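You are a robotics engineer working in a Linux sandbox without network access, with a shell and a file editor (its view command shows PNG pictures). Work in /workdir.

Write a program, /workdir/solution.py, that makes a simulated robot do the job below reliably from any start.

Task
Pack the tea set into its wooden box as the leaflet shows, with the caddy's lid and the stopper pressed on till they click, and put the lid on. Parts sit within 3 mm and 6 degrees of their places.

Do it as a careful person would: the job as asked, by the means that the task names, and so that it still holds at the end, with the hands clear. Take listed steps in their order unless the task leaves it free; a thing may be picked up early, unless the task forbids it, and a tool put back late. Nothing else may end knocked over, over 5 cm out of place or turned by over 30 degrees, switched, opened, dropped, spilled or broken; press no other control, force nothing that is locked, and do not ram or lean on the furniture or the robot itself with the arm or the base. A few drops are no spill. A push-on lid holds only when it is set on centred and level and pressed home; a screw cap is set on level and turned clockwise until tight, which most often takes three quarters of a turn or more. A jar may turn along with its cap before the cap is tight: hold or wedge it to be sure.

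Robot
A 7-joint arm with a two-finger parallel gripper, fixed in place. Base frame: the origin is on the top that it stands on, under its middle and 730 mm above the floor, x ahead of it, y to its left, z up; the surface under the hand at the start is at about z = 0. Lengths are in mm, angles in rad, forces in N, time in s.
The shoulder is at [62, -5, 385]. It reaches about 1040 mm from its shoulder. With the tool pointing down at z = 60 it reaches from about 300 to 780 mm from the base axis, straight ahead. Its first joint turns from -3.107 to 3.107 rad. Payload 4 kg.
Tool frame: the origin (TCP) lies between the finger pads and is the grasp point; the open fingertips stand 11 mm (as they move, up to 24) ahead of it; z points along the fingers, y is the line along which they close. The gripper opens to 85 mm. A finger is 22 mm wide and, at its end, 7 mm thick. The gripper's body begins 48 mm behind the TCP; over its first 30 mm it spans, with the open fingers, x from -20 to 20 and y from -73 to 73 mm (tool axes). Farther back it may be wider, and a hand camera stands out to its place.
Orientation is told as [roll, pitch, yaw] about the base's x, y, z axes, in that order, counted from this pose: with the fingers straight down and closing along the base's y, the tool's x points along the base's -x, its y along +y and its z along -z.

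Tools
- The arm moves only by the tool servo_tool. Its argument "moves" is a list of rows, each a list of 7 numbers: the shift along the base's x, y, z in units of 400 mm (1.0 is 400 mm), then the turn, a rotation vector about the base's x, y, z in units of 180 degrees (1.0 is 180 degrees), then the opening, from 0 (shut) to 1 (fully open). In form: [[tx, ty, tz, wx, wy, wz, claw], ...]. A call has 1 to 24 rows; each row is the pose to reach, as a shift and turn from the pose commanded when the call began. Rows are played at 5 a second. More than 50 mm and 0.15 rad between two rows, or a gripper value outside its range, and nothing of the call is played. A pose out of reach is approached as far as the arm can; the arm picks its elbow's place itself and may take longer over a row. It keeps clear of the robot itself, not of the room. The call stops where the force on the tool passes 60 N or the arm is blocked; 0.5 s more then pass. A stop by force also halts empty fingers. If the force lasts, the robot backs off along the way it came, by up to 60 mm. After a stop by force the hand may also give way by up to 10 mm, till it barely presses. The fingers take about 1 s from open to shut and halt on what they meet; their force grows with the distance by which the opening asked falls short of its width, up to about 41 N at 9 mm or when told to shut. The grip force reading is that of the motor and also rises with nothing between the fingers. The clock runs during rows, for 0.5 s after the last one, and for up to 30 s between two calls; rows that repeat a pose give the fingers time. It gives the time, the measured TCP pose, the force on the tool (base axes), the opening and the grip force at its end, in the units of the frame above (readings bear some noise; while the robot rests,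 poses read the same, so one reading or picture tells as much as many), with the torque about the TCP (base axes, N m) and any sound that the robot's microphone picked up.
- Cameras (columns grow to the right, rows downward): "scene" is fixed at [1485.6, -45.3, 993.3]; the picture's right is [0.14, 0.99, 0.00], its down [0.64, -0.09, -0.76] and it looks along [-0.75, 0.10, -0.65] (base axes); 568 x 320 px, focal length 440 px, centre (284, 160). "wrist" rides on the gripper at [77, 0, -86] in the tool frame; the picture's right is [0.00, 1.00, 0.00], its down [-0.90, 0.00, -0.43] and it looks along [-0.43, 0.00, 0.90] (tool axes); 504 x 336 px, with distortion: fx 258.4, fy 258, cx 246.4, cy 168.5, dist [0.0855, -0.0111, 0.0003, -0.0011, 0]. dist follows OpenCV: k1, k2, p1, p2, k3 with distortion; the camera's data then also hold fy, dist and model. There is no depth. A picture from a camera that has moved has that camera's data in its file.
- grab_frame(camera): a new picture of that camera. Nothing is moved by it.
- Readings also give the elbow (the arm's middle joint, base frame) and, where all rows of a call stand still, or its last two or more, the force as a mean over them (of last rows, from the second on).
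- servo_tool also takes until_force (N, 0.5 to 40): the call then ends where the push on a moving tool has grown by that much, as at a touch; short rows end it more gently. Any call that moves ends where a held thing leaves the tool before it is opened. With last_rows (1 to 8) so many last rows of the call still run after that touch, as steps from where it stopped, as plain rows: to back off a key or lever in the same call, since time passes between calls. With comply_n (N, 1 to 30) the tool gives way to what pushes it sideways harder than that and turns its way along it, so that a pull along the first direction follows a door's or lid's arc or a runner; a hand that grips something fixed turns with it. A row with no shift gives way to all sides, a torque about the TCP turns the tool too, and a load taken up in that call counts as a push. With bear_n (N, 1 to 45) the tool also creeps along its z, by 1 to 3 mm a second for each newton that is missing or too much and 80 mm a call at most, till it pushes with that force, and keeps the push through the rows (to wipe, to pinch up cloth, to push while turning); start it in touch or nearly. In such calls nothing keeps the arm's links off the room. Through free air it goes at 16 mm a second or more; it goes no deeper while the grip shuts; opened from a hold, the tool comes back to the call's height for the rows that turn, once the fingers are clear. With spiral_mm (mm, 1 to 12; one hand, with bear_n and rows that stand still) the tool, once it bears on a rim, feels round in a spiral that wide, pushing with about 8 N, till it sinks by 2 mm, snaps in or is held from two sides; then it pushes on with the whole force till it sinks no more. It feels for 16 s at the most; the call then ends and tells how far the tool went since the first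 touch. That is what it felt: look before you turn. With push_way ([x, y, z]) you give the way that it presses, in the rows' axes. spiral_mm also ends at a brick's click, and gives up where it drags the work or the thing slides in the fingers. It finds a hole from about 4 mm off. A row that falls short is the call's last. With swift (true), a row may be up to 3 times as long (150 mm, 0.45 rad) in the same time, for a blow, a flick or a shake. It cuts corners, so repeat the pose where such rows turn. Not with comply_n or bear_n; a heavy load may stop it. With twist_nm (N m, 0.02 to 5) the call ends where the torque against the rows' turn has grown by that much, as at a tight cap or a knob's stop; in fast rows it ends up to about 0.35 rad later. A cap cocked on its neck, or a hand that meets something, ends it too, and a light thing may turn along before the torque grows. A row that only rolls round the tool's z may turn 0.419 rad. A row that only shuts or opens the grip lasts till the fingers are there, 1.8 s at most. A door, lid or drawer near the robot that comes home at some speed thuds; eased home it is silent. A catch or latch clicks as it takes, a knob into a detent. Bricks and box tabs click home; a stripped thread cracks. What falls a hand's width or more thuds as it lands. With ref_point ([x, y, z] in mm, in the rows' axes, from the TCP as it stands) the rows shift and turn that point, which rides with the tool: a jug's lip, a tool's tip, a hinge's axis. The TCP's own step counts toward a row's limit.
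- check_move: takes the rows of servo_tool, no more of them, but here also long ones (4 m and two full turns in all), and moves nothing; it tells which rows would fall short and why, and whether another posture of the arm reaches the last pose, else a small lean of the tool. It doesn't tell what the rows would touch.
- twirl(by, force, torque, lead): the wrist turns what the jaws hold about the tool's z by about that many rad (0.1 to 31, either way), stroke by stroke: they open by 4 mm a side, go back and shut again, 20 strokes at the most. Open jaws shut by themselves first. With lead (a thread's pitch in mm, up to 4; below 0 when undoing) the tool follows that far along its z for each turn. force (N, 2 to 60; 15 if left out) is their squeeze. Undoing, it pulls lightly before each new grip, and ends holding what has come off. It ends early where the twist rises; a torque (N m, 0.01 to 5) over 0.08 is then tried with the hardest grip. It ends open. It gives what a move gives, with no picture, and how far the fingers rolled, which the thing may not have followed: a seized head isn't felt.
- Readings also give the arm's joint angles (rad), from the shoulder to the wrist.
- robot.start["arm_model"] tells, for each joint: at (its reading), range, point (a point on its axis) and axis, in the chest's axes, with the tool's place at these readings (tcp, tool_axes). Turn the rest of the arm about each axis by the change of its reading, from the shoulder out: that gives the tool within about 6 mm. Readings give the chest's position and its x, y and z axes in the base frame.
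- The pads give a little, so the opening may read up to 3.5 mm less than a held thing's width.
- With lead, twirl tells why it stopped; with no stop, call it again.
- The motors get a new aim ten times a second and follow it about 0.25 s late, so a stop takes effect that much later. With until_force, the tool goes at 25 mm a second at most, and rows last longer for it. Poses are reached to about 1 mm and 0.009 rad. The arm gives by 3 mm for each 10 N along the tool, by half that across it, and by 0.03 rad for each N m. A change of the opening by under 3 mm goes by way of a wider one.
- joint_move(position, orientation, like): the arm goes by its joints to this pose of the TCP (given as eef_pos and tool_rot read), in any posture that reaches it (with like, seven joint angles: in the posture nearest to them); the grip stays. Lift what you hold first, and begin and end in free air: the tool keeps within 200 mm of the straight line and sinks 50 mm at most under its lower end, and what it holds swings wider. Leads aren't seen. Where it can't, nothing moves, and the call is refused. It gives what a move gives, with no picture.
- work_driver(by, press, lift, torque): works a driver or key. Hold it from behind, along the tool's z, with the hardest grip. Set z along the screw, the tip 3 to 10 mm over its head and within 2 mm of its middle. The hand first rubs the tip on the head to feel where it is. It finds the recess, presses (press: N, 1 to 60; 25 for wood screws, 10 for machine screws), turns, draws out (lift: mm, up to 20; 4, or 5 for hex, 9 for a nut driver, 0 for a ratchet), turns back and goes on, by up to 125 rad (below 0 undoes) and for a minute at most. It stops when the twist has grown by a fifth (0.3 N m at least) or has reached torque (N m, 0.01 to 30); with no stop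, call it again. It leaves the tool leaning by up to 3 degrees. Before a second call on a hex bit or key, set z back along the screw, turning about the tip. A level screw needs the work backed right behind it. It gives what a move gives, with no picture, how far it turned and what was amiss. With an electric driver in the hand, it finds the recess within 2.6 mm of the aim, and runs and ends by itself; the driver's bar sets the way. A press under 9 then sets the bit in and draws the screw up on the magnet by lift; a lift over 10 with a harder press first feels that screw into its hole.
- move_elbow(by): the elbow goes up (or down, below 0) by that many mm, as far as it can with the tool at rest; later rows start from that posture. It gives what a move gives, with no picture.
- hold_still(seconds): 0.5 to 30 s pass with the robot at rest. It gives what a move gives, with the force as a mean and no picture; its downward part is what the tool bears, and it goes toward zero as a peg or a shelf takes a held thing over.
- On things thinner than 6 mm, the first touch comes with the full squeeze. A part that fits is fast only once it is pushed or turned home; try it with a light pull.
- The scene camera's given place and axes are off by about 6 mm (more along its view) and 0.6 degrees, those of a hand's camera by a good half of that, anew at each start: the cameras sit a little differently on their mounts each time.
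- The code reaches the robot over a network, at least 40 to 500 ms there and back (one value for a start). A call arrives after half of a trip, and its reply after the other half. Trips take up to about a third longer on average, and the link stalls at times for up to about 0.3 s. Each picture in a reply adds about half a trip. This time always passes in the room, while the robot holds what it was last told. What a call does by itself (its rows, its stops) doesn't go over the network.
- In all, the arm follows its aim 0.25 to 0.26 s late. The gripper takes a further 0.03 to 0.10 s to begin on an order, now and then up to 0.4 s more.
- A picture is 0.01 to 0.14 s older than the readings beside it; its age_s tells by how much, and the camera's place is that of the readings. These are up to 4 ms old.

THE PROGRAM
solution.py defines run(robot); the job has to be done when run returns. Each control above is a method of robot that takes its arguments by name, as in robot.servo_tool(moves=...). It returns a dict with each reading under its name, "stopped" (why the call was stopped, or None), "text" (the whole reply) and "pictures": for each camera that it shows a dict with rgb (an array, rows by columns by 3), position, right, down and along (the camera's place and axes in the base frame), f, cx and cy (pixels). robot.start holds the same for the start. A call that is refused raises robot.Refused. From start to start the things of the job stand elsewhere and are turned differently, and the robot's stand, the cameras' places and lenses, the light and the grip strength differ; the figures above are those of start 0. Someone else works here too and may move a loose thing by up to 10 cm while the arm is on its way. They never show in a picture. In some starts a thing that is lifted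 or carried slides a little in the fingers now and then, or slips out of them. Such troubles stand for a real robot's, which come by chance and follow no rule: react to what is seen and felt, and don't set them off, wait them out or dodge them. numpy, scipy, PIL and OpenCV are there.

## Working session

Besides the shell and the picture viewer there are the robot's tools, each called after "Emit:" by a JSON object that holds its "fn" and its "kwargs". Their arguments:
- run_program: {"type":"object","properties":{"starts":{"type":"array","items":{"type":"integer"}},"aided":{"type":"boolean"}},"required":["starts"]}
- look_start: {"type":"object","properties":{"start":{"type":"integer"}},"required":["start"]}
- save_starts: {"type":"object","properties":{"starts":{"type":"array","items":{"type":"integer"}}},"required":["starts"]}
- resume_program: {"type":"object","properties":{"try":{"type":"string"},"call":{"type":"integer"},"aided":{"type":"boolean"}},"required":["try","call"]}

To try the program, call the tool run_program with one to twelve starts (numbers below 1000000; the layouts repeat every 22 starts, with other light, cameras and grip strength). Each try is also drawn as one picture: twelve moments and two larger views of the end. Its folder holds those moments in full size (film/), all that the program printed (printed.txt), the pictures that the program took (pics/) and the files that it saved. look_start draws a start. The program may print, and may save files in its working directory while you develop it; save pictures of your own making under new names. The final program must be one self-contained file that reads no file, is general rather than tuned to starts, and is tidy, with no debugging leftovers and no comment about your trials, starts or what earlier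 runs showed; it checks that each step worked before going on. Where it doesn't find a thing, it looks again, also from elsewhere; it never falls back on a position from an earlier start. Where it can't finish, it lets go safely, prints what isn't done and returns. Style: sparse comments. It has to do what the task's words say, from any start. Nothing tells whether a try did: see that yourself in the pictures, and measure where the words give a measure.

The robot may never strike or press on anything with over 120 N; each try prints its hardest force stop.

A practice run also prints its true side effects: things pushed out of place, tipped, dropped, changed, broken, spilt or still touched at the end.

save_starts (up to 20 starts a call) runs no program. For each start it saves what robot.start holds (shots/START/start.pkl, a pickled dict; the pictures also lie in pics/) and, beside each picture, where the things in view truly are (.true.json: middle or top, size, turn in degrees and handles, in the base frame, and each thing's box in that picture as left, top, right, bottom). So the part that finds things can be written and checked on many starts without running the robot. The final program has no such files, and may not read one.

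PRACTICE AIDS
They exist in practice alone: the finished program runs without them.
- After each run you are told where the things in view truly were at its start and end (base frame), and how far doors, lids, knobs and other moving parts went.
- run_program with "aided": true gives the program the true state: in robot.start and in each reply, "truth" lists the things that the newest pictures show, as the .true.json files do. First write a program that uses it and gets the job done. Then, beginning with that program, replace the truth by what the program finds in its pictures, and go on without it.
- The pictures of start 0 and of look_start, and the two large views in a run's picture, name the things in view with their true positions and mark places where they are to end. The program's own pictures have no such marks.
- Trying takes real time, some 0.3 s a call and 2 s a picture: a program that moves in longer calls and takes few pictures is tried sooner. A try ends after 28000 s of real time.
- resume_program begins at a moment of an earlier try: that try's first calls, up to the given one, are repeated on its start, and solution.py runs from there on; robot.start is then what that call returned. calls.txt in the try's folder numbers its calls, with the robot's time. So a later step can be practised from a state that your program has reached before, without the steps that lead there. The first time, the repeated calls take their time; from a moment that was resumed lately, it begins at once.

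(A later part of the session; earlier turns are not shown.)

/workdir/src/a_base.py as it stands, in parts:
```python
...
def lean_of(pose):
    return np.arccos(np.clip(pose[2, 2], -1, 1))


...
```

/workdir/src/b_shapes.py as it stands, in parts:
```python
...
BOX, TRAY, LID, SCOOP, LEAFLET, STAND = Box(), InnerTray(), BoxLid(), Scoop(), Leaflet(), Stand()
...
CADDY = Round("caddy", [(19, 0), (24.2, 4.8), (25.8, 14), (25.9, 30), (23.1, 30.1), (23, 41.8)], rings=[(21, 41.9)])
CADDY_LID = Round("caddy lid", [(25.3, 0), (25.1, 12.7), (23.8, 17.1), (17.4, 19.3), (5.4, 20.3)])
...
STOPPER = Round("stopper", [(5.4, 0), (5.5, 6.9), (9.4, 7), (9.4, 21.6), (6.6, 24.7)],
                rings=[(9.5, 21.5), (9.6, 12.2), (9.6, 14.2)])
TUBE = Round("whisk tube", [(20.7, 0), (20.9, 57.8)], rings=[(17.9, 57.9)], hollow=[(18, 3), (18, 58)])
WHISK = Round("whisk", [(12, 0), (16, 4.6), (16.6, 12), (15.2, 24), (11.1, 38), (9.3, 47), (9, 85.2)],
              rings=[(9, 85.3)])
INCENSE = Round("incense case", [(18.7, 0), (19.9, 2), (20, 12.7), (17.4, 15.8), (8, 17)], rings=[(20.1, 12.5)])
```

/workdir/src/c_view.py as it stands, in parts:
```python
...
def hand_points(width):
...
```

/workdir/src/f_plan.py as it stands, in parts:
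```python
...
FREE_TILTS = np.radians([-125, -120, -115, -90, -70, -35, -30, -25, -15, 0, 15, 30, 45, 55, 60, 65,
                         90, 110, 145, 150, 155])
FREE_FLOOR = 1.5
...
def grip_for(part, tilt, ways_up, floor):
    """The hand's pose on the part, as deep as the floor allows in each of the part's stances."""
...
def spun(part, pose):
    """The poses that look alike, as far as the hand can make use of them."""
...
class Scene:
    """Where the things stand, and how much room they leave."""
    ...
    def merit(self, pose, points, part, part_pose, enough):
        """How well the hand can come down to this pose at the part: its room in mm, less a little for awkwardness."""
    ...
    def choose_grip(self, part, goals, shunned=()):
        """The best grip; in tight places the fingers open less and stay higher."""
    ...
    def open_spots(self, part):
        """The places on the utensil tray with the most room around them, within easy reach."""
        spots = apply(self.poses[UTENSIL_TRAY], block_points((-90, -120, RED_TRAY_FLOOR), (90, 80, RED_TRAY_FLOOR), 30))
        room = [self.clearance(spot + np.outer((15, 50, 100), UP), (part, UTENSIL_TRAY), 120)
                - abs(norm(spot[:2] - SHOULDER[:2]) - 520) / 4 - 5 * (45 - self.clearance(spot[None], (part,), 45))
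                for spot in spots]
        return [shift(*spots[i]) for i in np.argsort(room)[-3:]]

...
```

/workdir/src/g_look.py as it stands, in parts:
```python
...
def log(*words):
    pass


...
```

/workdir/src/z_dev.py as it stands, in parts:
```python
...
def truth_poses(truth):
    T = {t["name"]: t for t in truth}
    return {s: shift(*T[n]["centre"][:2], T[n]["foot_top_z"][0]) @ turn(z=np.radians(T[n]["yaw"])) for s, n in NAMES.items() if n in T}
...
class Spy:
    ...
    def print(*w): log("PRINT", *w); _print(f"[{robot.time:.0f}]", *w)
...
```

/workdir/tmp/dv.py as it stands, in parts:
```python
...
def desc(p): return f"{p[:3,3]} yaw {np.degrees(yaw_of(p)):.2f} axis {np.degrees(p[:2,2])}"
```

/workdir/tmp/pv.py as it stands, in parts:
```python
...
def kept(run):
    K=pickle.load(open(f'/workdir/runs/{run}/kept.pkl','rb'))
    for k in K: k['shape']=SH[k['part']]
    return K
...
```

```bash
cd /workdir; cat src/f_plan.py; cat tmp/pv.py tmp/t7.py tmp/ed.py
```

```text
# ---------------------------------------------------------------- grips and routes

class Hold:
    """Where the pads take a part: on a band of heights, no lower than floor, off its axis by offset."""

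    def __init__(self, width, band, floor, tilts, liked, offset=0.0):
        self.width, self.band, self.floor, self.offset = width, band, floor, offset
        self.tilts, self.liked = np.radians(tilts), np.radians(liked)


HOLDS = {
    BOWL: Hold(4.0, (46, 62), 42, range(0, 36, 5), 10, offset=48.5),
    CADDY: Hold(52.0, (20, 31), 21, range(0, 36, 5), 15),
    CADDY_LID: Hold(52.0, (0, 12), 1.5, range(0, 36, 5), 10),
    NAPKIN: Hold(30.0, (20, 45), 26, range(15, 41, 5), 25),
    GOURD: Hold(32.0, (44, 52), 37, range(20, 46, 5), 30),
    STOPPER: Hold(19.0, (8, 20), 8.5, range(15, 46, 5), 25),
    TUBE: Hold(42.0, (20, 58), 36, range(20, 46, 5), 30),
    WHISK: Hold(18.0, (60, 85), 63, range(15, 41, 5), 25),
    INCENSE: Hold(40.0, (0, 12.5), 4.5, range(-15, 36, 5), 10),
    TRAY: Hold(11.8, (3, 25), 9.5, range(0, 21, 5), 5),
    SCOOP: Hold(8.0, (0, 3), -4, range(0, 21, 5), 5),
    LID: Hold(27.6, (13, 29), 14.5, range(0, 21, 5), 0),
}
# Outside the box, and to turn a part over, the hand may come at these tilts and nearly down to the table.
FREE_TILTS = np.radians([-125, -120, -115, -90, -70, -35, -30, -25, -15, 0, 15, 30, 45, 55, 60, 65,
                         90, 110, 145, 150, 155])
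FREE_FLOOR = 1.5
# The hand's pose at the part and at its goal, the part's pose there, and the room beside each pad.
Grip = namedtuple("Grip", "merit start end goal gap")
NO_GRIP = Grip(-50.0, None, None, None, None)


def stance_of(pose):
    """0 for upright or leaning, 1 for lying, 2 for upside down."""
    return int(np.digitize(lean_of(pose), (1.0, 2.35)))


def backed_off(pose, far, part_pose):
    """The hand's pose drawn back from a part: out along the axis of a leaning one, then straight up."""
    way = UP if stance_of(part_pose) else part_pose[:3, 2]
    return shift(*way * min(far, 28)) @ raised(pose, max(0, far - 28))


def middle_of(shape, pose):
    return apply(pose, shape.height / 2 * UP)


def lowest_of(shape, pose):
    return apply(pose, shape.points)[:, 2].min()


def grip_for(part, tilt, ways_up, floor):
    """The hand's pose on the part, as deep as the floor allows in each of the part's stances."""
    hold = HOLDS[part]
    middle = np.mean(hold.band)
    side, depth = (grid.ravel() for grid in np.meshgrid(np.arange(-8, 8.1, 0.5), np.arange(1, 13.1, 0.5)))
    allowed = np.ones(len(side), bool)
    for stance in ways_up:
        height = apply(stances(part, np.eye(4))[stance][0], middle * UP)[2] if stance else middle
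        slant = min(wrap(tilt + stance * PI / 2), wrap(tilt - stance * PI / 2), key=abs)
        allowed &= depth * np.cos(slant) + side * np.sin(slant) + 11 * abs(np.sin(slant)) <= height - floor
        allowed &= np.radians(-36) < slant < np.radians(66)
    along = np.linspace(*hold.band, 12)[:, None] - middle
    inside = np.minimum(11 - np.abs(side + along * np.sin(tilt)), depth + along * np.cos(tilt))
    worth = np.where(allowed, np.clip(inside, 0, 3).mean(0) + 0.002 * depth - 0.01 * np.abs(side), 0)
    best = np.argmax(worth)
    if worth[best] < 0.7:
        return None
    return shift(z=middle) @ hand(0, tilt) @ shift(-side[best], 0, depth[best] - tip_ahead(hold.width))


def dislike(start, gap, shunned):
    """The handicap of a grip for being like those that failed."""
    steps = [(step_between(start, other.start), other.gap) for other in shunned]
    return min(10, sum(7 if gap >= other_gap and step[2] > -1.5 else 2.5
                       for step, other_gap in steps if norm(step[3:]) < 0.4))


def spun(part, pose):
    """The poses that look alike, as far as the hand can make use of them."""
    if not part.spins or stance_of(pose) != 1:
        spins = np.radians(range(0, 360, 10)) if part.spins else [0.0]
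        return [pose @ turn(z=spin) for spin in spins]
    level = shift(*pose[:3, 3]) @ turn(z=np.arctan2(pose[1, 2], pose[0, 2])) @ turn(y=lean_of(pose))
    return [level @ turn(z=spin + roll) for spin in (0, PI) for roll in (0, -0.28, 0.28)]


class Scene:
    """Where the things stand, and how much room they leave."""

    def __init__(self):
        self.poses = {STAND: np.eye(4)}
        self.packed = {}

    def put(self, shape, pose):
        """Notes a pose; what is packed goes along with the box."""
        self.poses[shape] = pose
        if shape in self.packed:
            self.packed[shape] = inverse(self.poses[BOX]) @ pose
        if shape is BOX:
            self.poses.update({part: pose @ place for part, place in self.packed.items()})

    def over(self, shape, point):
        if shape not in self.poses:
            return False
        return bool((np.abs(apply(inverse(self.poses[shape]), point)[:2]) < shape.points.max(0)[:2]).all())

    def floor(self, point):
        return RED_TRAY_FLOOR * (self.over(UTENSIL_TRAY, point) or self.over(LID_TRAY, point))

    def rest(self, shape, point):
        """The height at which the thing would stand there."""
        if shape not in HOLDS:
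            return 0.0
        if self.over(BOX, point):
            if shape in self.poses and norm(middle_of(shape, self.poses[shape])[:2] - point[:2]) < 15:
                return lowest_of(shape, self.poses[shape])
            return Box.LEDGE + InnerTray.FLOOR if TRAY in self.packed else Box.LINING
        return self.floor(point) + SCOOP_RESTS * (shape is SCOOP and self.over(UTENSIL_TRAY, point))

    def clearance(self, points, without=(), enough=30.0):
        """The distance from the points to the nearest thing, the table and the trays' floors aside."""
        least = enough
        for shape, pose in self.poses.items():
            if shape not in without:
                local = apply(inverse(pose), points)
                local = local[block_distance(local, shape.points.min(0), shape.points.max(0)) < least]
                if len(local):
                    least = min(least, shape.distance(local).min())
        return least

    def hidden(self, points, eye, without):
        rays = points[:, None] + np.arange(6, 300, 8)[:, None] * unit(eye - points)[:, None]
        return np.any([(shape.distance(apply(inverse(pose), rays)) < 1).any(1)
                       for shape, pose in self.poses.items() if shape not in without], axis=0)

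    def beyond_walls(self, points, tcp):
        """How far the points reach past the box's walls, seen from the side that the TCP is on."""
        if BOX not in self.poses:
            return 0.0
        local = apply(inverse(self.poses[BOX]), points)
        inward = (np.array([116, 81]) - np.abs(local[:, :2])).min(1)
        return max(0.0, np.minimum(-inward if self.over(BOX, tcp) else inward, Box.RIM - local[:, 2]).max())

    def merit(self, pose, points, part, part_pose, enough):
        """How well the hand can come down to this pose at the part: its room in mm, less a little for awkwardness."""
        reach = reach_margin(pose)
        placed = apply(pose, points)
        heights = placed[:, 2] - self.floor(pose[:3, 3])
        if (reach < 2 or pose[2, 2] > -0.3 or heights.min() < 0.5 or heights[points[:, 2] < -70].min() < 17
                or self.beyond_walls(placed, pose[:3, 3]) > 0.5):
            return -50.0
        room = enough
        for height in (0, 12, 30, 55, 90):
            room = min(room, self.clearance(apply(backed_off(pose, height, part_pose), points), (part,), enough))
            if room < -3:
                break
        joints = postures(pose)[0]
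        awkward = max(0, 30 - reach) / 15 + 4 * max(0, 0.5 - wrist_room(joints), cramp(joints) / 2)
        awkward += 0.2 * abs(joints[6] + joints[4])
        return min(room, 3 * room) - awkward - 2 * abs(pose[2, 1])

    def grips(self, part, goals, gap, spare, shunned):
        """For each tilt and side of the hand, the best way to take the part to one of the goals."""
        hold, source = HOLDS[part], self.poses[part]
        ways_up = {stance_of(source), stance_of(goals[0])}
        free = any(ways_up) or not (self.over(BOX, source[:3, 3]) or self.over(BOX, goals[0][:3, 3]))
        taking, leaving = hand_points(hold.width + 2 * gap), hand_points(hold.width + 5)
        if part.spins:
            sides = [shift(y=y) for y in {-hold.offset, hold.offset}]
        else:
            sides = [turn(z=spin) for spin in np.arange(0, 2 * PI, PI / 2 if part is LID else PI)]
        for tilt in FREE_TILTS if free else hold.tilts:
            grip = grip_for(part, tilt, ways_up, (FREE_FLOOR if free else hold.floor) + spare)
            for side in sides if grip is not None else ():
                starts = [pose @ side @ grip for pose in spun(part, source)]
                here = [self.merit(start, taking, part, source, 12.0) - 2 - dislike(start, gap, shunned)
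                        for start in starts]
                if max(here) > -12:
                    ends = [(pose @ side @ grip, goal) for goal in goals for pose in spun(part, goal)]
                    there = [self.merit(end, leaving, part, goal, 8.0) for end, goal in ends]
                    merit = min(max(here), max(there)) + 0.1 * (max(here) + max(there))
                    merit -= 0 if any(ways_up) else 6 * abs(tilt - hold.liked)
                    yield Grip(merit, starts[np.argmax(here)], *ends[np.argmax(there)], gap)

    def choose_grip(self, part, goals, shunned=()):
        """The best grip; in tight places the fingers open less and stay higher."""
        best = NO_GRIP
        for handicap, (gap, spare) in enumerate(((7, 0), (4, 0), (4, 2.5), (3, 4), (3, 4.8), (3, 5.6))):
            for grip in self.grips(part, goals, gap, spare, shunned):
                if grip.merit - 0.7 * handicap > best.merit:
                    best = grip._replace(merit=grip.merit - 0.7 * handicap)
            if best.merit > 0:
                break
        return best

    def open_spots(self, part):
        """The places on the utensil tray with the most room around them, within easy reach."""
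        spots = apply(self.poses[UTENSIL_TRAY], block_points((-90, -120, RED_TRAY_FLOOR), (90, 80, RED_TRAY_FLOOR), 30))
        room = [self.clearance(spot + np.outer((15, 50, 100), UP), (part, UTENSIL_TRAY), 120)
                - abs(norm(spot[:2] - SHOULDER[:2]) - 520) / 4 - 5 * (45 - self.clearance(spot[None], (part,), 45))
                for spot in spots]
        return [shift(*spots[i]) for i in np.argsort(room)[-3:]]

    def handy_lies(self, part, spots):
        """Those ways for a part to lie at the spots from which the hand can best stand it up."""
        points = hand_points(HOLDS[part].width + 14)
        grips = [grip for grip in (grip_for(part, tilt, {0, 1}, FREE_FLOOR) for tilt in FREE_TILTS) if grip is not None]
        lies = []
        for spot in spots:
            poses = stances(part, spot)[1]
            merits = np.array([max(self.merit(other @ grip, points, part, pose, 12.0)
                                   for grip in grips for other in spun(part, pose)[::3]) for pose in poses])
            lies += zip(np.min([np.roll(merits, k) for k in (-1, 0, 1)], 0), poses)
        lies.sort(key=lambda lie: -lie[0])
        return [pose for merit, pose in lies[:12] if merit > lies[0][0] - 2]

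    def vantages(self, target, distance, count, points, without, close=False, headings=range(-90, 91, 30)):
        """Poses of the hand that show the target from unlike sides, none behind another thing; close ones slant."""
        lowest, steepness, spread = (50, 0.8, 1.2) if close else (Box.RIM + 25, 1.0, 0.5)
        choices = []
        for heading in np.radians(headings):
            for tilt in (-0.2, 0.0, 0.2, 0.45, 0.8, 1.05):
                pose = aimed_at(target, distance, bearing_of(target) + heading, tilt)
                sight, joints = (pose @ MOUNT)[:3, 2], postures(pose)[0]
                if (pose[2, 3] > lowest and reach_margin(pose) > 10 and cramp(joints) < 0.2 and joints[1] > 0.2
                        and self.clearance(apply(pose, points)) > 20):
                    room = self.clearance(target - np.arange(30, distance, 6)[:, None] * sight, without, 16)
                    awkward = 0.1 * abs(heading) + 2 * max(0, joints[0] - 1.1)
                    choices.append((pose, sight, room / 10 - 3 * abs(sight[2] + steepness) - awkward))
        if len(choices) < 2 * count and distance < 600:
            return self.vantages(target, distance + 30, count, points, without, close, headings)
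        chosen = []

        def worth(choice):
            apart = [min(spread, norm(choice[1] - other[1])) for other in chosen] or [0]
            return choice[2] + 3 * min(apart) + max(apart)

        while choices and len(chosen) < count:
            chosen.append(max(choices, key=worth))
        return [pose for pose, _, _ in chosen]

    def room_along(self, path, points):
        return min(self.clearance(apply(pose, points)) for pose in path)

    def way_up(self, pose, height, points):
        """A path up to the height: straight if it can, else out from under what overhangs."""
        ways = []
        wanted = min(12.0, self.clearance(apply(pose, points))) - 1
        asides = [(0, 0)] + [(far * np.cos(a), far * np.sin(a)) for far in (40, 80) for a in np.arange(8) * PI / 4]
        for aside in asides:
            for first in (22.0, 0.0):
                low = raised(pose, min(first, height - pose[2, 3]))
                out = shift(*aside) @ low
                path = straight(pose, low) + straight(low, out) + straight(out, raised(out, height - out[2, 3]))
                path = [within_reach(p, min(6.0, reach_margin(pose))) for p in path]
                ways.append((self.room_along(path, points), path))
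                if ways[-1][0] >= (wanted if any(aside) else min(wanted, 2.0)):
                    return path
        return max(ways, key=lambda way: way[0] - 0.5 * len(way[1]))[1]

    def routes(self, start, end, joints, points):
        """Paths over everything from start to end, the shortest first."""
        first = joints[4] + joints[6] + wrap(twist_of(start) - joints[4] - joints[6])
        lasts = [last for last in twist_of(end) + 2 * PI * np.array([0, -1, 1]) if abs(last) < 3.9]
        hanging = max(pose[2, 3] - apply(pose, points)[:, 2].min() for pose in (start, end))
        lowest = max(min(start[2, 3], end[2, 3]), Box.RIM + 12 + hanging)
        for detour in (None, (False, False), (True, False), (False, True), (True, True)):
            for last in lasts:
                for height in np.arange(lowest, 520, 30):
                    tops = [within_reach(raised(p, max(0, height - p[2, 3])), min(6.0, reach_margin(p)))
                            for p in (start, end)]
                    if self.room_along(crossing(*tops, (first, last), detour), points) < 18:
                        continue
                    up, down = (self.way_up(p, top[2, 3], points) for p, top in zip((start, end), tops))
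                    across = crossing(up[-1], down[-1], (first, last), detour)
                    if self.room_along(across, points) >= 18:
                        yield up + across + down[-2::-1] + [end]
                        break

    def easiest_route(self, start, end, joints, points):
        """The route that strains the arm least beyond what its ends do, and by how much."""
        best, ends = (np.inf, None), (strain(joints), strain(postures(end)[0]))
        for path in self.routes(start, end, joints, points):
            strains = [[strain(posture) for posture in foresee(joints, path, lift)] for lift in (0.1, 1.0)]
            excess = np.max(strains - np.linspace(*ends, len(path)))
            if excess < best[0] - 0.15:
                best = excess, path
            if best[0] < 0.45:
                break
        return best

    def joint_route(self, start, end, joints, points):
        """A path up, the postures that lead straight across by the joints, and a path down."""
        for height in np.arange(Box.RIM + 130, 520, 40):
            up, down = (self.way_up(pose, max(height, pose[2, 3]), points) for pose in (start, end))
            *_, first = foresee(joints, up, 0.0)
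            *_, last = foresee(postures(end)[0], down, 1.0)
            line = np.linspace(first, last, int(np.abs(last - first).max() / 0.08) + 2)
            poses = [frames_at(posture)[7] for posture in line]
            if self.room_along(poses, points) >= 30 and min(apply(pose, points)[:, 2].min() for pose in poses) > 100:
                return up, line, down[::-1] + [end]
        raise Trouble("the arm finds no way there")


exec(open('/workdir/tmp/dv.py').read())
_src=open('/workdir/src/z_dev.py').read(); exec(_src[:_src.index('def keep')])
SH={s.name:s for s in NAMES}
def pic(run,call):
    f=f'/workdir/runs/{run}/pics/{call:03d}_wrist'
    d=json.load(open(f+'.json')); d['rgb']=cv2.imread(f+'.png')[...,::-1].copy(); return d
def kept(run):
    K=pickle.load(open(f'/workdir/runs/{run}/kept.pkl','rb'))
    for k in K: k['shape']=SH[k['part']]
    return K
def V(k): return View(k['pic'],k['width'],k['error'])
def grabs(run):
    """(time, picture number) of every grab"""
    ts=[float(l.split()[1]) for l in open(f'/workdir/runs/{run}/calls.txt') if 'grab' in l]
    ns=sorted(int(os.path.basename(f).split('_')[0]) for f in glob.glob(f'/workdir/runs/{run}/pics/*_wrist.png'))[1:]
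    return list(zip(ts,ns))
def after(run,t,n): return [pic(run,k) for tt,k in grabs(run) if tt>=t][:n] if False else [pic(run,k) for tt,k in [g for g in grabs(run) if g[0]>=t][:n]]
exec(open('/workdir/tmp/pv.py').read())
import time
K=kept('026_start67')
S=[k for k in K if k['tag']=='stance']
times=sorted({k['time'] for k in S})
ims=[]
for t in times[:3]:
    ks=[k for k in S if k['time']==t]; views=[V(k) for k in ks]
    L=Packer.__new__(Packer); L.scene=Scene(); L.poses=L.scene.poses
    L.poses.update(truth_poses(list(ks[0]['truth'].values())))
    true=L.poses[BOWL]; L.poses[BOWL]=P(764.4,-84.5,4)
    L.views_of=lambda *a,**k: views
    log=print
    t0=time.time(); pose,support=L.examine(BOWL)
    print(t,len(views),desc(pose),np.degrees(lean_of(pose)),support,middle_of(BOWL,pose),ks[0]['truth']['travel tea bowl']['centre'],time.time()-t0)
    ims+=[crop(v,BOWL,pose) for v in views]
L.poses[BOWL]=pose
t0=time.time()
g=L.scene.choose_grip(BOWL,[L.goal(STEPS[0])]); print(g.merit,g.gap,desc(g.start),desc(g.end),time.time()-t0)
g=L.scene.choose_grip(BOWL,L.scene.open_spots(BOWL)); print(g.merit,g.gap,desc(g.start),desc(g.end))
tile(ims,6)
def sub(f,*pairs):
    f='/workdir/src/'+f; s=open(f).read()
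    for a,b in zip(pairs[::2],pairs[1::2]):
        assert s.count(a)==1,(f,a,s.count(a))
        s=s.replace(a,b)
    open(f,'w').write(s)
def between(f,a,b,new):
    f='/workdir/src/'+f; s=open(f).read(); i=s.index(a); j=s.index(b,i)
    open(f,'w').write(s[:i]+new+s[j:])
```

```bash
cd /workdir; ls runs/030*; grep -n -i "caddy\|PRINT\|DROP" runs/030_start90/log.txt | head -80
```

```text
runs/030_start100:
calls.txt
film
film.png
kept.pkl
log.txt
pics
printed.txt
solution.py

runs/030_start106:
calls.txt
film
film.png
kept.pkl
log.txt
pics
printed.txt
solution.py

runs/030_start90:
calls.txt
film
film.png
kept.pkl
log.txt
pics
printed.txt
solution.py

runs/030_start96:
calls.txt
film
film.png
kept.pkl
log.txt
pics
printed.txt
solution.py
30:[64 #59]   find caddy [(np.float64(1.62), 473.0, 235.0)]
34:[64 #59]   find caddy lid [(np.float64(1.48), 536.0, -12.0), (np.float64(0.79), -59.0, -77.0), (np.float64(0.57), 78.0, 168.0)]
55:[135 #82]     near caddy lid 83 0.99 [-0.17 -2.84]
63:[145 #86]     near caddy lid 24 1.0 [-0.3  -0.79]
88:[194 #119]   track caddy [ 2.06 -2.1  -0.    0.  ] 0.83
90:[194 #119]   loosened caddy [474.73 233.09  -0.  ] 0.83 [473.74 234.2   -0.03] 2.32 0.84
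93:[194 #119] DROP grip 9.74
94:[194 #119] grip caddy 9.74 7 [30.  0. 30.]
105:[219 #135] DROP caddy 6.0
106:[224 #138] PRINT Trying again: TEST drop.
113:[249 #153]   track caddy [-8.7   0.08  0.   -0.  ] 0.47
115:[249 #153]   find caddy []
141:[334 #231]   find caddy []
159:[394 #285]   find caddy []
185:[472 #362]   find caddy []
203:[531 #416]   find caddy []
229:[609 #493]   find caddy []
230:[609 #493] PRINT Trying again: the search takes too long.
231:[609 #493] PRINT FAILED the caddy could not be packed
271:[705 #553]     near caddy lid 81 0.96 [ 0.5  -0.91]
275:[705 #553] DROP grip 9.74
281:[713 #557]     near caddy lid 45 0.8 [ 0.43 -0.18]
287:[716 #559]     near caddy lid 44 0.64 [0.64 0.9 ]
300:[732 #569] DROP incense case 59.54
304:[738 #572] PRINT Trying again: TEST drop.
324:[780 #596]     near caddy lid 81 0.96 [-0.83  0.72]
332:[797 #600]     near caddy lid 40 0.88 [-0.04 -0.18]
366:[928 #713] PRINT Not done: caddy, caddy lid.
```

```bash
cd /workdir; export OMP_NUM_THREADS=1; cat tmp/dv.py; cat > tmp/t9.py <<'E'
exec(open('/workdir/tmp/pv.py').read())
ims=[]
for run in ('030_start90','030_start96','030_start100','030_start106'):
    K=kept(run)
    drop=[float(l.split()[0][1:]) for l in open(f'runs/{run}/log.txt') if 'DROP caddy' in l][0]
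    ks=[k for k in K if k['tag']=='track' and k['shape'] is CADDY and k['time']>drop]
    t=ks[0]['truth']['black lacquer caddy']; print(run,len(ks),t['centre'],t['tilt'],t['yaw'],desc(ks[0]['pose']))
    for k in ks[:2]:
        ims.append(cv2.resize(k['pic']['rgb'][...,::-1],None,fx=1,fy=1))
cv2.imwrite('tmp/v.png',np.vstack([np.hstack(ims[i:i+2]) for i in range(0,8,2)]))
E
python3 tmp/t9.py
```

```text
import sys,glob,pickle,json,os
exec(''.join(open(f).read() for f in sorted(glob.glob('/workdir/src/[a-y]_*.py'))))
np.set_printoptions(precision=2,suppress=True,linewidth=160)
def P(x,y,z=0,yaw=0): return shift(x,y,z)@turn(z=np.radians(yaw))
def crop(v,shape,pose,size=300,label='',pad=12,box=None):
    pts,px,n=v.outline(shape,pose); allp=v.project(apply(pose,shape.points))
    c=(allp.min(0)+allp.max(0))/2; h=min((allp.max(0)-allp.min(0)).max()/2+pad,260); k=size/(2*h)
    M=np.array([[k,0,size/2-k*c[0]],[0,k,size/2-k*c[1]]])
    im=cv2.warpAffine(v.image*(.6+.4*v.clear[...,None]).astype(np.float32),M,(size,size),flags=cv2.INTER_CUBIC).clip(0,255).astype(np.uint8)
    for p in px: cv2.circle(im,tuple(np.round((k*p+M[:,2])*8).astype(int)),8,(255,0,255),-1,cv2.LINE_AA,3)
    cv2.putText(im,label,(3,14),0,.45,(255,255,0),1,cv2.LINE_AA); return im
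def tile(ims,cols,f='/workdir/tmp/m.png'):
    ims=list(ims)
    while len(ims)%cols: ims.append(ims[0]*0)
    cv2.imwrite(f,np.vstack([np.hstack(ims[i:i+cols]) for i in range(0,len(ims),cols)])[...,::-1])
def desc(p): return f"{p[:3,3]} yaw {np.degrees(yaw_of(p)):.2f} axis {np.degrees(p[:2,2])}"
030_start90 2 [651.0, -75.0, 30.0] 89 -94.0 [649.87 -74.67   4.  ] yaw -0.00 axis [-0. -0.]
030_start96 2 [631.0, 69.0, 29.0] 89 94.0 [631.65  68.64   4.  ] yaw 0.00 axis [0. 0.]
030_start100 2 [636.0, -21.0, 30.0] 89 -92.0 [635.22 -21.19   4.  ] yaw -0.00 axis [ 0. -0.]
030_start106 2 [604.0, 75.0, 30.0] 89 -61.0 [604.01  75.69   4.  ] yaw 0.00 axis [0. 0.]
```

View /workdir/tmp/v.png

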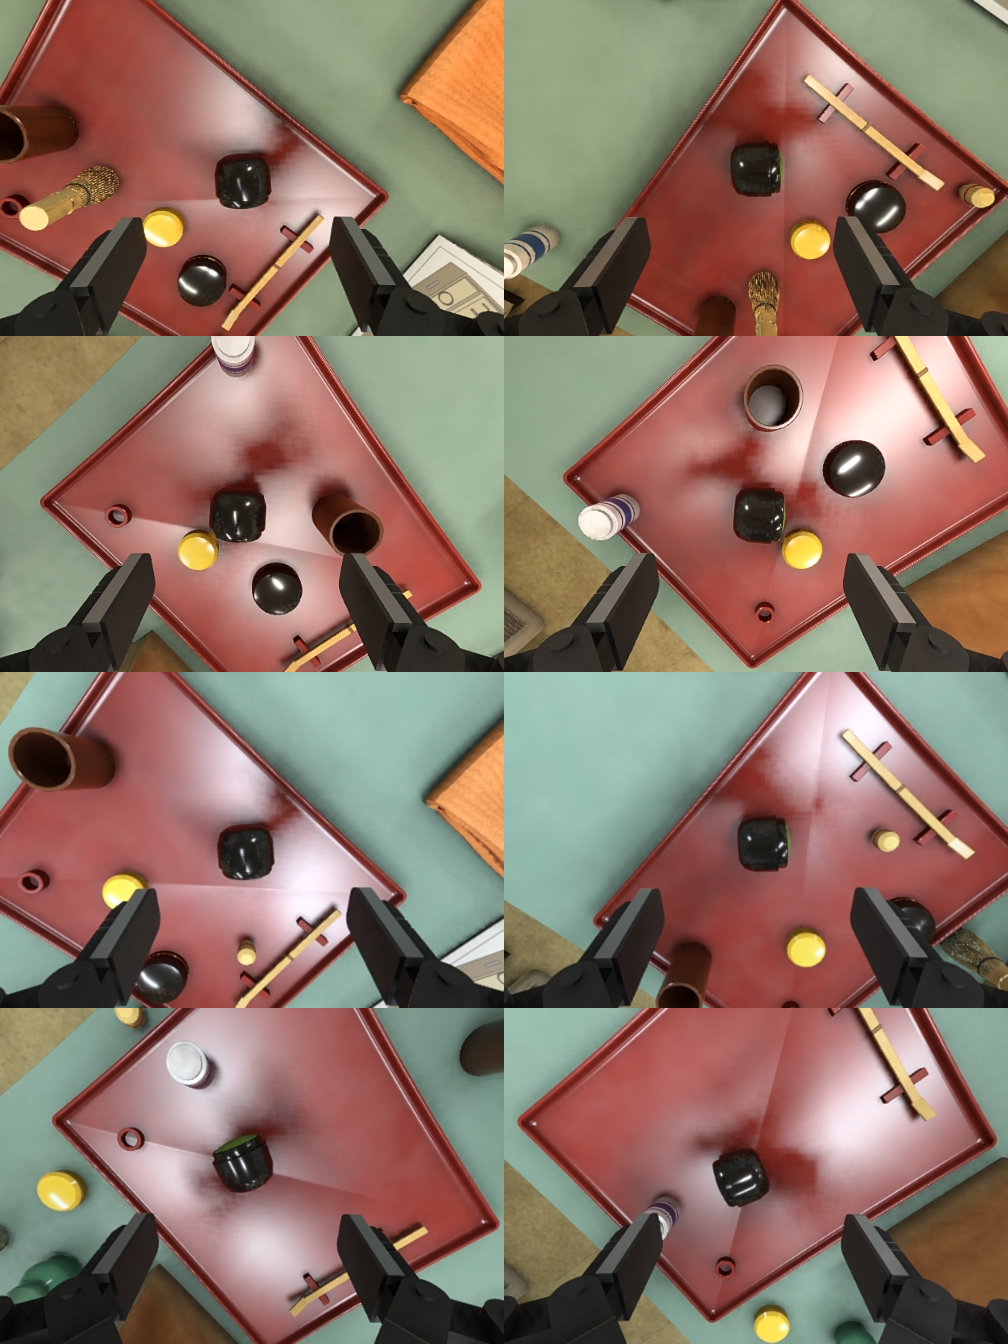

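```bash
cd /workdir; export OMP_NUM_THREADS=1; for r in 90 96 100 106; do echo == $r; grep -n -A12 "DROP incense" runs/030_start$r/log.txt | tail -3; awk '/DROP incense/{f=1} f' runs/030_start$r/log.txt | grep -v "route\|near\|track\|ELBOW" | cut -c1-190 | head -42; done | head -150
```

```text
== 90
310-[758 #582] route 0.0 16 [ 0.12  0.68  0.3   1.95 -1.21  0.2   1.16] [-0.09  0.98  0.    1.07  0.    1.09  0.  ]
311-[762 #586]   track incense case [3.52 0.03 0.   0.  ] 0.8
312-[762 #586]       truth-est [ 0.93 -1.29 -0.5 ] tilt 176 0.0
[732 #569] DROP incense case 59.54
[738 #572] PRINT Trying again: TEST drop.
[762 #586]       truth-est [ 0.93 -1.29 -0.5 ] tilt 176 0.0
[762 #586]   loosened incense case [653.15 -53.71   4.  ] 0.79 [652.89 -53.98   5.93] 2.32 0.89
[780 #596]   stances [0.5, 0.31, 0.88]
[780 #596]   loosened incense case [653.52 -53.84   4.72] 0.5 [652.95 -54.6    6.67] 3.88 0.97
[780 #596]   loosened incense case [658.82 -49.63  24.01] 0.31 [658.21 -50.6   15.15] 93.67 0.32
[780 #596]   loosened incense case [653.43 -54.36  21.08] 0.88 [653.76 -54.23  21.1 ] 176.42 0.93
[780 #596]       truth-est [ 0.52 -0.62 -3.15] tilt 176 3.9
[780 #596] placed incense case [ 277.72 -233.96  -97.33   -5.2    -0.05 -138.55] False
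[780 #596] grip incense case 6.77 7 [ 0.04 28.57  6.57]
[797 #600]   seen [ 0.18  0.23 -0.  ] 0.69
[801 #603]   seen [ 0.05 -0.09  0.  ] 0.95
[806 #607]   gripped 39.7 24.1 [-0.    0.27  0.  ]
[808 #609]   watch [ 0.08 -0.11 -0.24] 0.14 1.0 0.98 39.7
[808 #609]       truth-est [ 0.23 -0.72 -3.25] tilt 176 3.9
[812 #612]   watch [-0.4   0.06  0.42] 0.08 0.91 0.98 39.7
[812 #612]       truth-est [ 0.88 -1.08 -2.97] tilt 179 0.5
[812 #612]   box [ 1.03 -0.42  0.03] 0.82
[816 #615]   watch [-0.19  0.22  0.08] 0.24 0.91 0.98 39.7
[816 #615]       truth-est [ 0.7  -1.24 -2.54] tilt 180 0.1
[823 #622]   touch [0. 0.] [ 0.07 -0.08  2.85  0.15 -0.21  0.19] False
[824 #624]   watch [-0.02  0.09 -0.1 ] 0.12 0.93 0.98 39.7
[824 #624]       truth-est [ 0.24 -0.72 -3.08] tilt 180 0.2
[831 #630]   touch [1.4 0. ] [ 2.31  0.1   4.49  0.08 -0.12  0.2 ] False
[840 #638]   touch [-1.4  0. ] [-0.99  0.1   2.89  0.07  0.14 -0.24] False
[845 #642]   touch [0.7 1.2] [ 0.91  1.5   3.09  0.06 -0.19  0.19] False
[854 #650]   touch [-0.7 -1.2] [-0.09 -0.2   2.89  0.31 -0.18  0.28] False
[862 #658]   touch [-0.7  1.2] [-0.49  1.6   2.99 -0.03 -0.04 -0.16] False
[871 #666]   touch [ 0.7 -1.2] [ 0.61 -1.2   2.89  0.09  0.22 -0.35] False
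[880 #674]   touch [0. 0.] [-0.29 -0.    2.89  0.06  0.27  0.28] False
[886 #679]   touch [2.4 1.4] [1.91 0.8  3.29 0.07 0.14 0.39] False
[893 #685]   touch [-2.4 -1.4] [-1.49 -1.7   2.79 -0.19  0.13  0.23] False
[901 #693]   touch [0.  2.8] [-0.09  3.4   6.69  0.16 -0.39 -0.39] False
[911 #702]   touch [0. 0.] [ 0.71  0.6   2.69 -0.18 -0.12  0.16] False
[927 #712]       truth-est [ 1.12 -1.17 -0.49] tilt 176 0.2
[927 #712]   loosened incense case [375.86 181.18 103.99] 0.86 [375.29 180.67 104.51] 4.7 0.94
[927 #712] placed incense case [ 0.1   2.42  0.    0.    0.   -0.02] False
[928 #713] PRINT Not done: caddy, caddy lid.
[928 #713] cpu 115.21 lowest elbow 337.9
== 96
342-[861 #732] route 0.0 16 [ 0.41  0.67  0.3   1.97 -1.17  0.19  1.11] [0.21 0.96 0.   1.12 0.   1.06 0.  ]
343-[865 #736]   track incense case [-11.31  -7.87   0.    -0.  ] 0.23
344-[865 #736]       truth-est [-5.64 -4.09 -0.5 ] tilt 177 0.0
[837 #718] DROP incense case 59.89
[842 #721] PRINT Trying again: TEST drop.
[865 #736]       truth-est [-5.64 -4.09 -0.5 ] tilt 177 0.0
[865 #736]   find incense case [(np.float64(1.4), 613.0, 108.0), (np.float64(0.33), 777.0, 175.0), (np.float64(0.23), 688.0, 259.0)]
[865 #736]   loosened incense case [612.8  107.77   4.4 ] 0.94 [613.15 108.11   6.27] 1.49 0.95
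[882 #746]   stances [0.55, 0.31, 0.81]
[882 #746]   loosened incense case [613.35 107.4    4.7 ] 0.55 [613.25 108.49   6.68] 4.24 0.97
[882 #746]   loosened incense case [617.3  113.06  23.96] 0.31 [616.53 113.68  13.68] 91.36 0.35
[882 #746]   loosened incense case [613.5  108.16  21.15] 0.81 [613.91 107.6   21.28] 175.35 0.94
[882 #746]       truth-est [-0.56  0.06 -3.16] tilt 177 4.2
[882 #746] placed incense case [ 252.97  -99.96  -97.3    -0.57    5.32 -132.99] False
[882 #746] grip incense case 6.77 7 [10.03 32.96  9.48]
[899 #750]   seen [ 0.15 -0.12 -0.  ] 0.84
[902 #753]   seen [-0.29 -0.16  0.  ] 0.98
[906 #756]   gripped 39.6 26.6 [-0.11  0.6   0.  ]
[908 #758]   watch [-0.12  0.03  0.16] 0.03 0.97 0.97 39.6
[908 #758]       truth-est [ 0.48 -0.75 -3.02] tilt 176 4.2
[911 #761]   watch [-0.57  0.13  0.84] 0.15 0.97 0.97 39.6
[911 #761]       truth-est [-0.39 -0.44 -2.28] tilt 179 0.4
[911 #761]   box [ 0.54 -0.05  0.08] 1.0
[914 #764]   watch [-0.12  0.13 -0.04] 0.17 0.95 0.97 39.6
[914 #764]       truth-est [ 0.39 -0.12 -2.71] tilt 179 0.4
[921 #771]   touch [0. 0.] [-0.07 -0.21  3.01 -0.04 -0.14 -0.24] False
[922 #773]   watch [-0.02  0.14 -0.11] 0.16 0.97 0.97 39.6
[922 #773]       truth-est [ 0.42 -0.16 -2.45] tilt 179 0.2
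[930 #780]   touch [1.4 0. ] [ 1.15 -0.17  2.67 -0.05  0.12  0.04] False
[938 #788]   touch [-1.4  0. ] [-0.95 -0.07  2.77  0.01  0.02  0.04] False
[944 #793]   touch [0.7 1.2] [ 0.65  1.03  2.67  0.01  0.02 -0.48] False
[949 #798]   touch [-0.7 -1.2] [-0.35 -1.17  2.97  0.04 -0.03  0.04] False
[957 #806]   touch [-0.7  1.2] [-0.45  1.73  2.67  0.04 -0.03  0.04] False
[965 #814]   touch [ 0.7 -1.2] [ 1.45 -0.67  2.87  0.04 -0.03  0.04] False
[973 #822]   touch [0. 0.] [ 0.65 -0.47  2.77  0.01 -0.19  0.02] False
[980 #828]   touch [2.4 1.4] [ 1.95  0.83  2.97 -0.21  0.15  0.02] False
[988 #836]   touch [-2.4 -1.4] [-2.55 -1.77  2.97  0.19  0.06 -0.05] False
[996 #844]   touch [0.  2.8] [-0.15  3.53  6.37 -0.08 -0.04  0.02] False
[1003 #851]   touch [0. 0.] [-0.45 -0.77  2.97 -0.08 -0.04  0.02] False
[1018 #861]       truth-est [ 0.21  0.44 -0.48] tilt 177 0.0
[1018 #861]   loosened incense case [359.78 206.56 103.98] 0.95 [359.59 206.61 103.93] 1.2 0.97
[1018 #861] placed incense case [-0.24 -1.75 -0.   -0.    0.   -0.17] False
[1019 #862] PRINT Not done: caddy, caddy lid.
[1019 #862] cpu 120.98 lowest elbow 354.0
== 100
264-[823 #511]       joints [-0.29  0.63 -0.3   1.73 -0.37  1.03  2.15] [-0.26  0.62 -0.26  1.74 -0.39  1.04  2.16]
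265-[826 #512]       joints [-0.15  0.44 -0.04  1.54 -0.54  1.74  2.4 ] [-0.12  0.44  0.    1.54 -0.55  1.75  2.41]
266-[831 #515] route 0.0 34 [-0.15  0.67 -0.04  1.74 -0.53  1.38  2.61] [0.83 0.23 0.   2.02 0.   0.88 1.39]
[797 #502] DROP incense case 123.06
[803 #505] PRINT Trying again: TEST drop.
[803 #506] by joints [-0.75  1.8  -0.75  2.2   0.82 -1.79  1.13]
[813 #508]       joints [-0.63  1.16 -0.97  2.3   0.12 -1.12  1.36] [-0.67  1.16 -1.03  2.32  0.07 -1.11  1.42]
[816 #509]       joints [-0.52  1.   -0.76  2.11 -0.05 -0.39  1.66] [-0.53  0.98 -0.77  2.13 -0.08 -0.39  1.67]
[820 #510]       joints [-0.4   0.82 -0.52  1.92 -0.22  0.31  1.9 ] [-0.4   0.8  -0.52  1.93 -0.24  0.32  1.92]
[823 #511]       joints [-0.29  0.63 -0.3   1.73 -0.37  1.03  2.15] [-0.26  0.62 -0.26  1.74 -0.39  1.04  2.16]
[826 #512]       joints [-0.15  0.44 -0.04  1.54 -0.54  1.74  2.4 ] [-0.12  0.44  0.    1.54 -0.55  1.75  2.41]
[848 #526]       truth-est [37.29 59.91 -0.5 ] tilt 177 0.0
[848 #526]   find incense case [(np.float64(1.39), 667.0, 58.0), (np.float64(0.42), 542.0, -23.0)]
[862 #536]       truth-est [ 0.67 -0.29 -0.5 ] tilt 177 0.0
[862 #536]   loosened incense case [667.34  58.29   4.  ] 0.87 [667.75  58.71   5.92] 3.13 0.92
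[882 #546]   stances [0.62, 0.28, 0.87]
[882 #546]   loosened incense case [667.71  57.69   4.6 ] 0.62 [667.99  58.59   6.58] 3.81 0.98
[882 #546]   loosened incense case [675.94  53.55  24.  ] 0.28 [676.02  53.56  24.18] 90.43 0.3
[882 #546]   loosened incense case [667.72  57.91  21.12] 0.87 [667.57  57.65  21.16] 175.72 0.91
[882 #546]       truth-est [ 0.21 -0.06 -3.06] tilt 177 3.8
[892 #552]       truth-est [ 8.25  6.25 -2.35] tilt 90 0.0
[892 #552]   find stopper [(np.float64(1.26), 541.0, -12.0), (np.float64(0.72), 454.0, -7.0), (np.float64(0.6), 547.0, -104.0)]
[912 #562]   stances [0.4, 0.68, 0.4]
[912 #562]   loosened stopper [542.44 -12.22   3.95] 0.4 [540.89 -11.52  -2.64] 3.9 0.56
[912 #562]   loosened stopper [526.59 -14.5   13.42] 0.68 [526.36 -14.76  13.66] 91.75 0.68
[912 #562]   loosened stopper [541.19 -12.64  28.74] 0.4 [542.4  -13.71  29.69] 174.56 0.49
[912 #562]       truth-est [0.21 0.63 0.57] tilt 90 90.0
[912 #562] PRINT Trying again: the stopper had to be found anew.
[950 #580]       truth-est [ 0.14 -0.19 -3.06] tilt 177 3.8
[950 #580]   loosened incense case [668.06  58.72   6.58] 0.97 [667.98  58.65   6.43] 3.32 0.97
[967 #590]   stances [0.65, 0.27, 0.91]
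[967 #590]   loosened incense case [667.94  57.52   4.56] 0.65 [668.17  58.41   6.55] 3.73 0.97
[967 #590]   loosened incense case [661.41  58.76  23.99] 0.27 [660.24  60.4   13.98] 88.27 0.32
[967 #590]   loosened incense case [667.95  57.79  21.1 ] 0.91 [667.72  57.54  21.2 ] 175.74 0.96
[967 #590]       truth-est [ 0.02  0.18 -0.6 ] tilt 177 179.7
[967 #590] placed incense case [ 370.86 -169.39  -82.89 -162.11  -78.02   -0.39] False
[967 #590] grip incense case 9.56 7 [-70.    40.    35.12]
[985 #595]   seen [-0.65  0.19  0.  ] 0.86
[989 #598]   seen [-0.39  0.2  -0.  ] 0.87
[994 #601]   gripped 40.2 38.1 [0.05 0.02 0.  ]
[996 #603]   watch [ 0.   -0.15 -0.21] 0.19 0.77 0.74 40.2
[996 #603]       truth-est [ 0.46  0.67 -0.69] tilt 176 179.7
[1027 #619]       truth-est [0.61 0.4  0.67] tilt 90 90.0
[1027 #619]   loosened incense case [592.01 114.98  23.33] 1.0 [591.75 114.75  23.29] 91.76 0.97
[1047 #629]   stances [0.29, 0.89, 0.26]
== 106
337-[806 #628] route 0.0 16 [ 0.04  0.58 -0.09  2.18 -0.45 -0.08  0.47] [0.11 0.82 0.   1.44 0.   0.89 0.  ]
338-[808 #631]   track incense case [ 0.07 -0.9   0.    0.  ] 0.25
339-[808 #631]       truth-est [-13.61  -6.07  -0.5 ] tilt 176 0.0
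[766 #610] DROP incense case 60.05
[771 #613] PRINT Trying again: TEST drop.
[808 #631]       truth-est [-13.61  -6.07  -0.5 ] tilt 176 0.0
[808 #631]   find incense case [(np.float64(1.46), 557.0, 51.0)]
[808 #631]   loosened incense case [557.06  51.29   4.22] 0.94 [557.49  51.95   5.7 ] 3.46 0.97
[826 #642]   stances [0.53, 0.33, 0.87]
[826 #642]   loosened incense case [557.37  51.61   4.6 ] 0.53 [557.77  52.24   6.68] 4.01 0.97
[826 #642]   loosened incense case [562.18  56.82  24.01] 0.33 [562.29  58.52  13.48] 94.73 0.35
[826 #642]   loosened incense case [557.82  51.69  21.21] 0.87 [557.81  51.21  21.34] 175.69 0.94
[826 #642]       truth-est [ 0.14 -0.65 -3.16] tilt 176 4.0
[826 #642] placed incense case [ 202.98 -148.52  -97.33    1.12    5.06 -137.18] False
```

```bash
cd /workdir; export OMP_NUM_THREADS=1; awk '/DROP incense/{f=1} f' runs/030_start100/log.txt | grep "grip \|stances\|PRINT\|truth-est" | cut -c1-190 | tail -32; cat tmp/t8.py
```

```text
[912 #562] PRINT Trying again: the stopper had to be found anew.
[950 #580]       truth-est [ 0.14 -0.19 -3.06] tilt 177 3.8
[967 #590]   stances [0.65, 0.27, 0.91]
[967 #590]       truth-est [ 0.02  0.18 -0.6 ] tilt 177 179.7
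[967 #590] grip incense case 9.56 7 [-70.    40.    35.12]
[996 #603]       truth-est [ 0.46  0.67 -0.69] tilt 176 179.7
[1027 #619]       truth-est [0.61 0.4  0.67] tilt 90 90.0
[1047 #629]   stances [0.29, 0.89, 0.26]
[1047 #629]       truth-est [ 0.84  0.43 -0.1 ] tilt 90 90.0
[1047 #629] grip incense case 9.69 7 [40.69 40.    0.04]
[1074 #641]       truth-est [ 0.38  0.19 -0.81] tilt 90 90.0
[1091 #652]       truth-est [0.48 0.82 0.67] tilt 90 90.0
[1111 #662]   stances [0.24, 0.88, 0.26]
[1111 #662]       truth-est [ 0.6   0.8  -0.21] tilt 90 90.0
[1111 #662] grip incense case 9.69 7 [39.9  40.    0.02]
[1138 #675]       truth-est [ 0.74  1.15 -0.41] tilt 90 90.0
[1155 #686]       truth-est [0.66 0.12 0.67] tilt 90 90.0
[1175 #696]   stances [0.25, 0.88, 0.3]
[1175 #696]       truth-est [ 0.65 -0.08  0.03] tilt 90 90.1
[1175 #696] grip incense case 9.69 7 [40.03 40.    0.1 ]
[1202 #709]       truth-est [ 0.27  0.65 -0.37] tilt 90 90.1
[1220 #720]       truth-est [0.48 0.99 0.67] tilt 90 90.0
[1240 #730]   stances [0.25, 0.89, 0.28]
[1240 #730]       truth-est [0.55 1.06 0.2 ] tilt 90 90.0
[1240 #730] grip incense case 9.69 7 [39.28 40.    0.01]
[1266 #742]       truth-est [ 1.49  0.47 -0.4 ] tilt 90 90.0
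[1284 #753]       truth-est [0.51 0.17 0.67] tilt 90 90.0
[1303 #763]   stances [0.22, 0.89, 0.31]
[1303 #763]       truth-est [0.71 0.15 0.11] tilt 90 90.2
[1303 #763] PRINT Trying again: the incense case does not stand up.
[1303 #763] PRINT FAILED the incense case could not be packed
[1310 #764] PRINT Not done: caddy, caddy lid, incense case.
exec(open('/workdir/tmp/pv.py').read())
K=kept('029_start88'); S=Scene(); S.poses.update(truth_poses(list(K[5]['truth'].values())))
for part in (CADDY,CADDY_LID,INCENSE):
    spot=S.open_spots(part)[-1]
    poses = [raised(spot, 45) @ turn(z=yaw) @ turn(y=np.radians(88)) for yaw in np.arange(12) * PI / 6]
    g=S.choose_grip(part,poses); print(part.name,'drop',g.merit, g.start is not None and (np.degrees(np.arccos(-g.start[2,2])),np.degrees(np.arccos(-g.end[2,2]))))
    old=S.poses[part]
    S.poses[part]=stances(part,spot)[2][0]
    try:
        lies=S.handy_lies(part,S.open_spots(part)); g=S.choose_grip(part,lies); print('  2->1',g.merit)
        if g.goal is not None:
            S.poses[part]=g.goal; g=S.choose_grip(part,S.open_spots(part)); print('  1->0',g.merit)
    except Exception as e: print('  ERR',repr(e))
    S.poses[part]=old
```

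```bash
cd /workdir; export OMP_NUM_THREADS=1; cat > tmp/t10.py <<'E'
exec(open('/workdir/tmp/pv.py').read())
K=kept('030_start100'); k=[k for k in K if k['tag']=='stance' and k['shape'] is INCENSE][-1]
S=Scene(); S.poses.update(truth_poses(list(k['truth'].values()))); S.poses[INCENSE]=k['pose']
print(desc(k['pose']),lean_of(k['pose']))
part=INCENSE
for tilt in FREE_TILTS:
    g=grip_for(part,tilt,{0,1},FREE_FLOOR)
    if g is not None:
        pts=hand_points(54)
        print(round(np.degrees(tilt)),[round(S.merit(p@g,pts,part,k['pose'],12),1) for p in spun(part,k['pose'])], 'up',
          round(max(S.merit(p@g,hand_points(45),part,s,8) for s in S.open_spots(part) for p in spun(part,s)),1))
for s in S.open_spots(part): print(desc(s))
g=S.choose_grip(part,S.open_spots(part)); print(g.merit)
for sh in (CADDY,STOPPER,CADDY_LID,TUBE,WHISK,SCOOP): print(sh.name,desc(S.poses[sh]))
E
python3 tmp/t10.py
```

```text
[590.77 118.4   23.92] yaw 39.94 axis [43.93 36.78] 1.5743473017327891
-35 [-50.0, -50.0, -50.0, -50.0, -50.0, -50.0] up 7.8
-30 [-50.0, -50.0, -50.0, -50.0, -50.0, -50.0] up 7.9
-25 [-50.0, -50.0, -50.0, -50.0, -50.0, -50.0] up 8.0
55 [-50.0, -50.0, -50.0, -50.0, -50.0, -50.0] up 8.0
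60 [np.float64(10.8), np.float64(11.4), -50.0, -50.0, -50.0, -50.0] up -50.0
65 [np.float64(11.9), np.float64(11.4), np.float64(9.2), -50.0, -50.0, -50.0] up -50.0
[619.24  61.24   4.  ] yaw -0.00 axis [0. 0.]
[597.02 123.87   4.  ] yaw -0.00 axis [0. 0.]
[597.02 123.87   4.  ] yaw -0.00 axis [0. 0.]
-50.0
caddy [646. -68.   0.] yaw 113.00 axis [0. 0.]
stopper [539. -12.   2.] yaw -79.00 axis [0. 0.]
caddy lid [493.  76.   4.] yaw 135.00 axis [0. 0.]
whisk tube [716. 114.   4.] yaw 78.00 axis [0. 0.]
whisk [434. 102.   0.] yaw 59.00 axis [0. 0.]
scoop [504. -55.  12.] yaw 135.00 axis [0. 0.]
```

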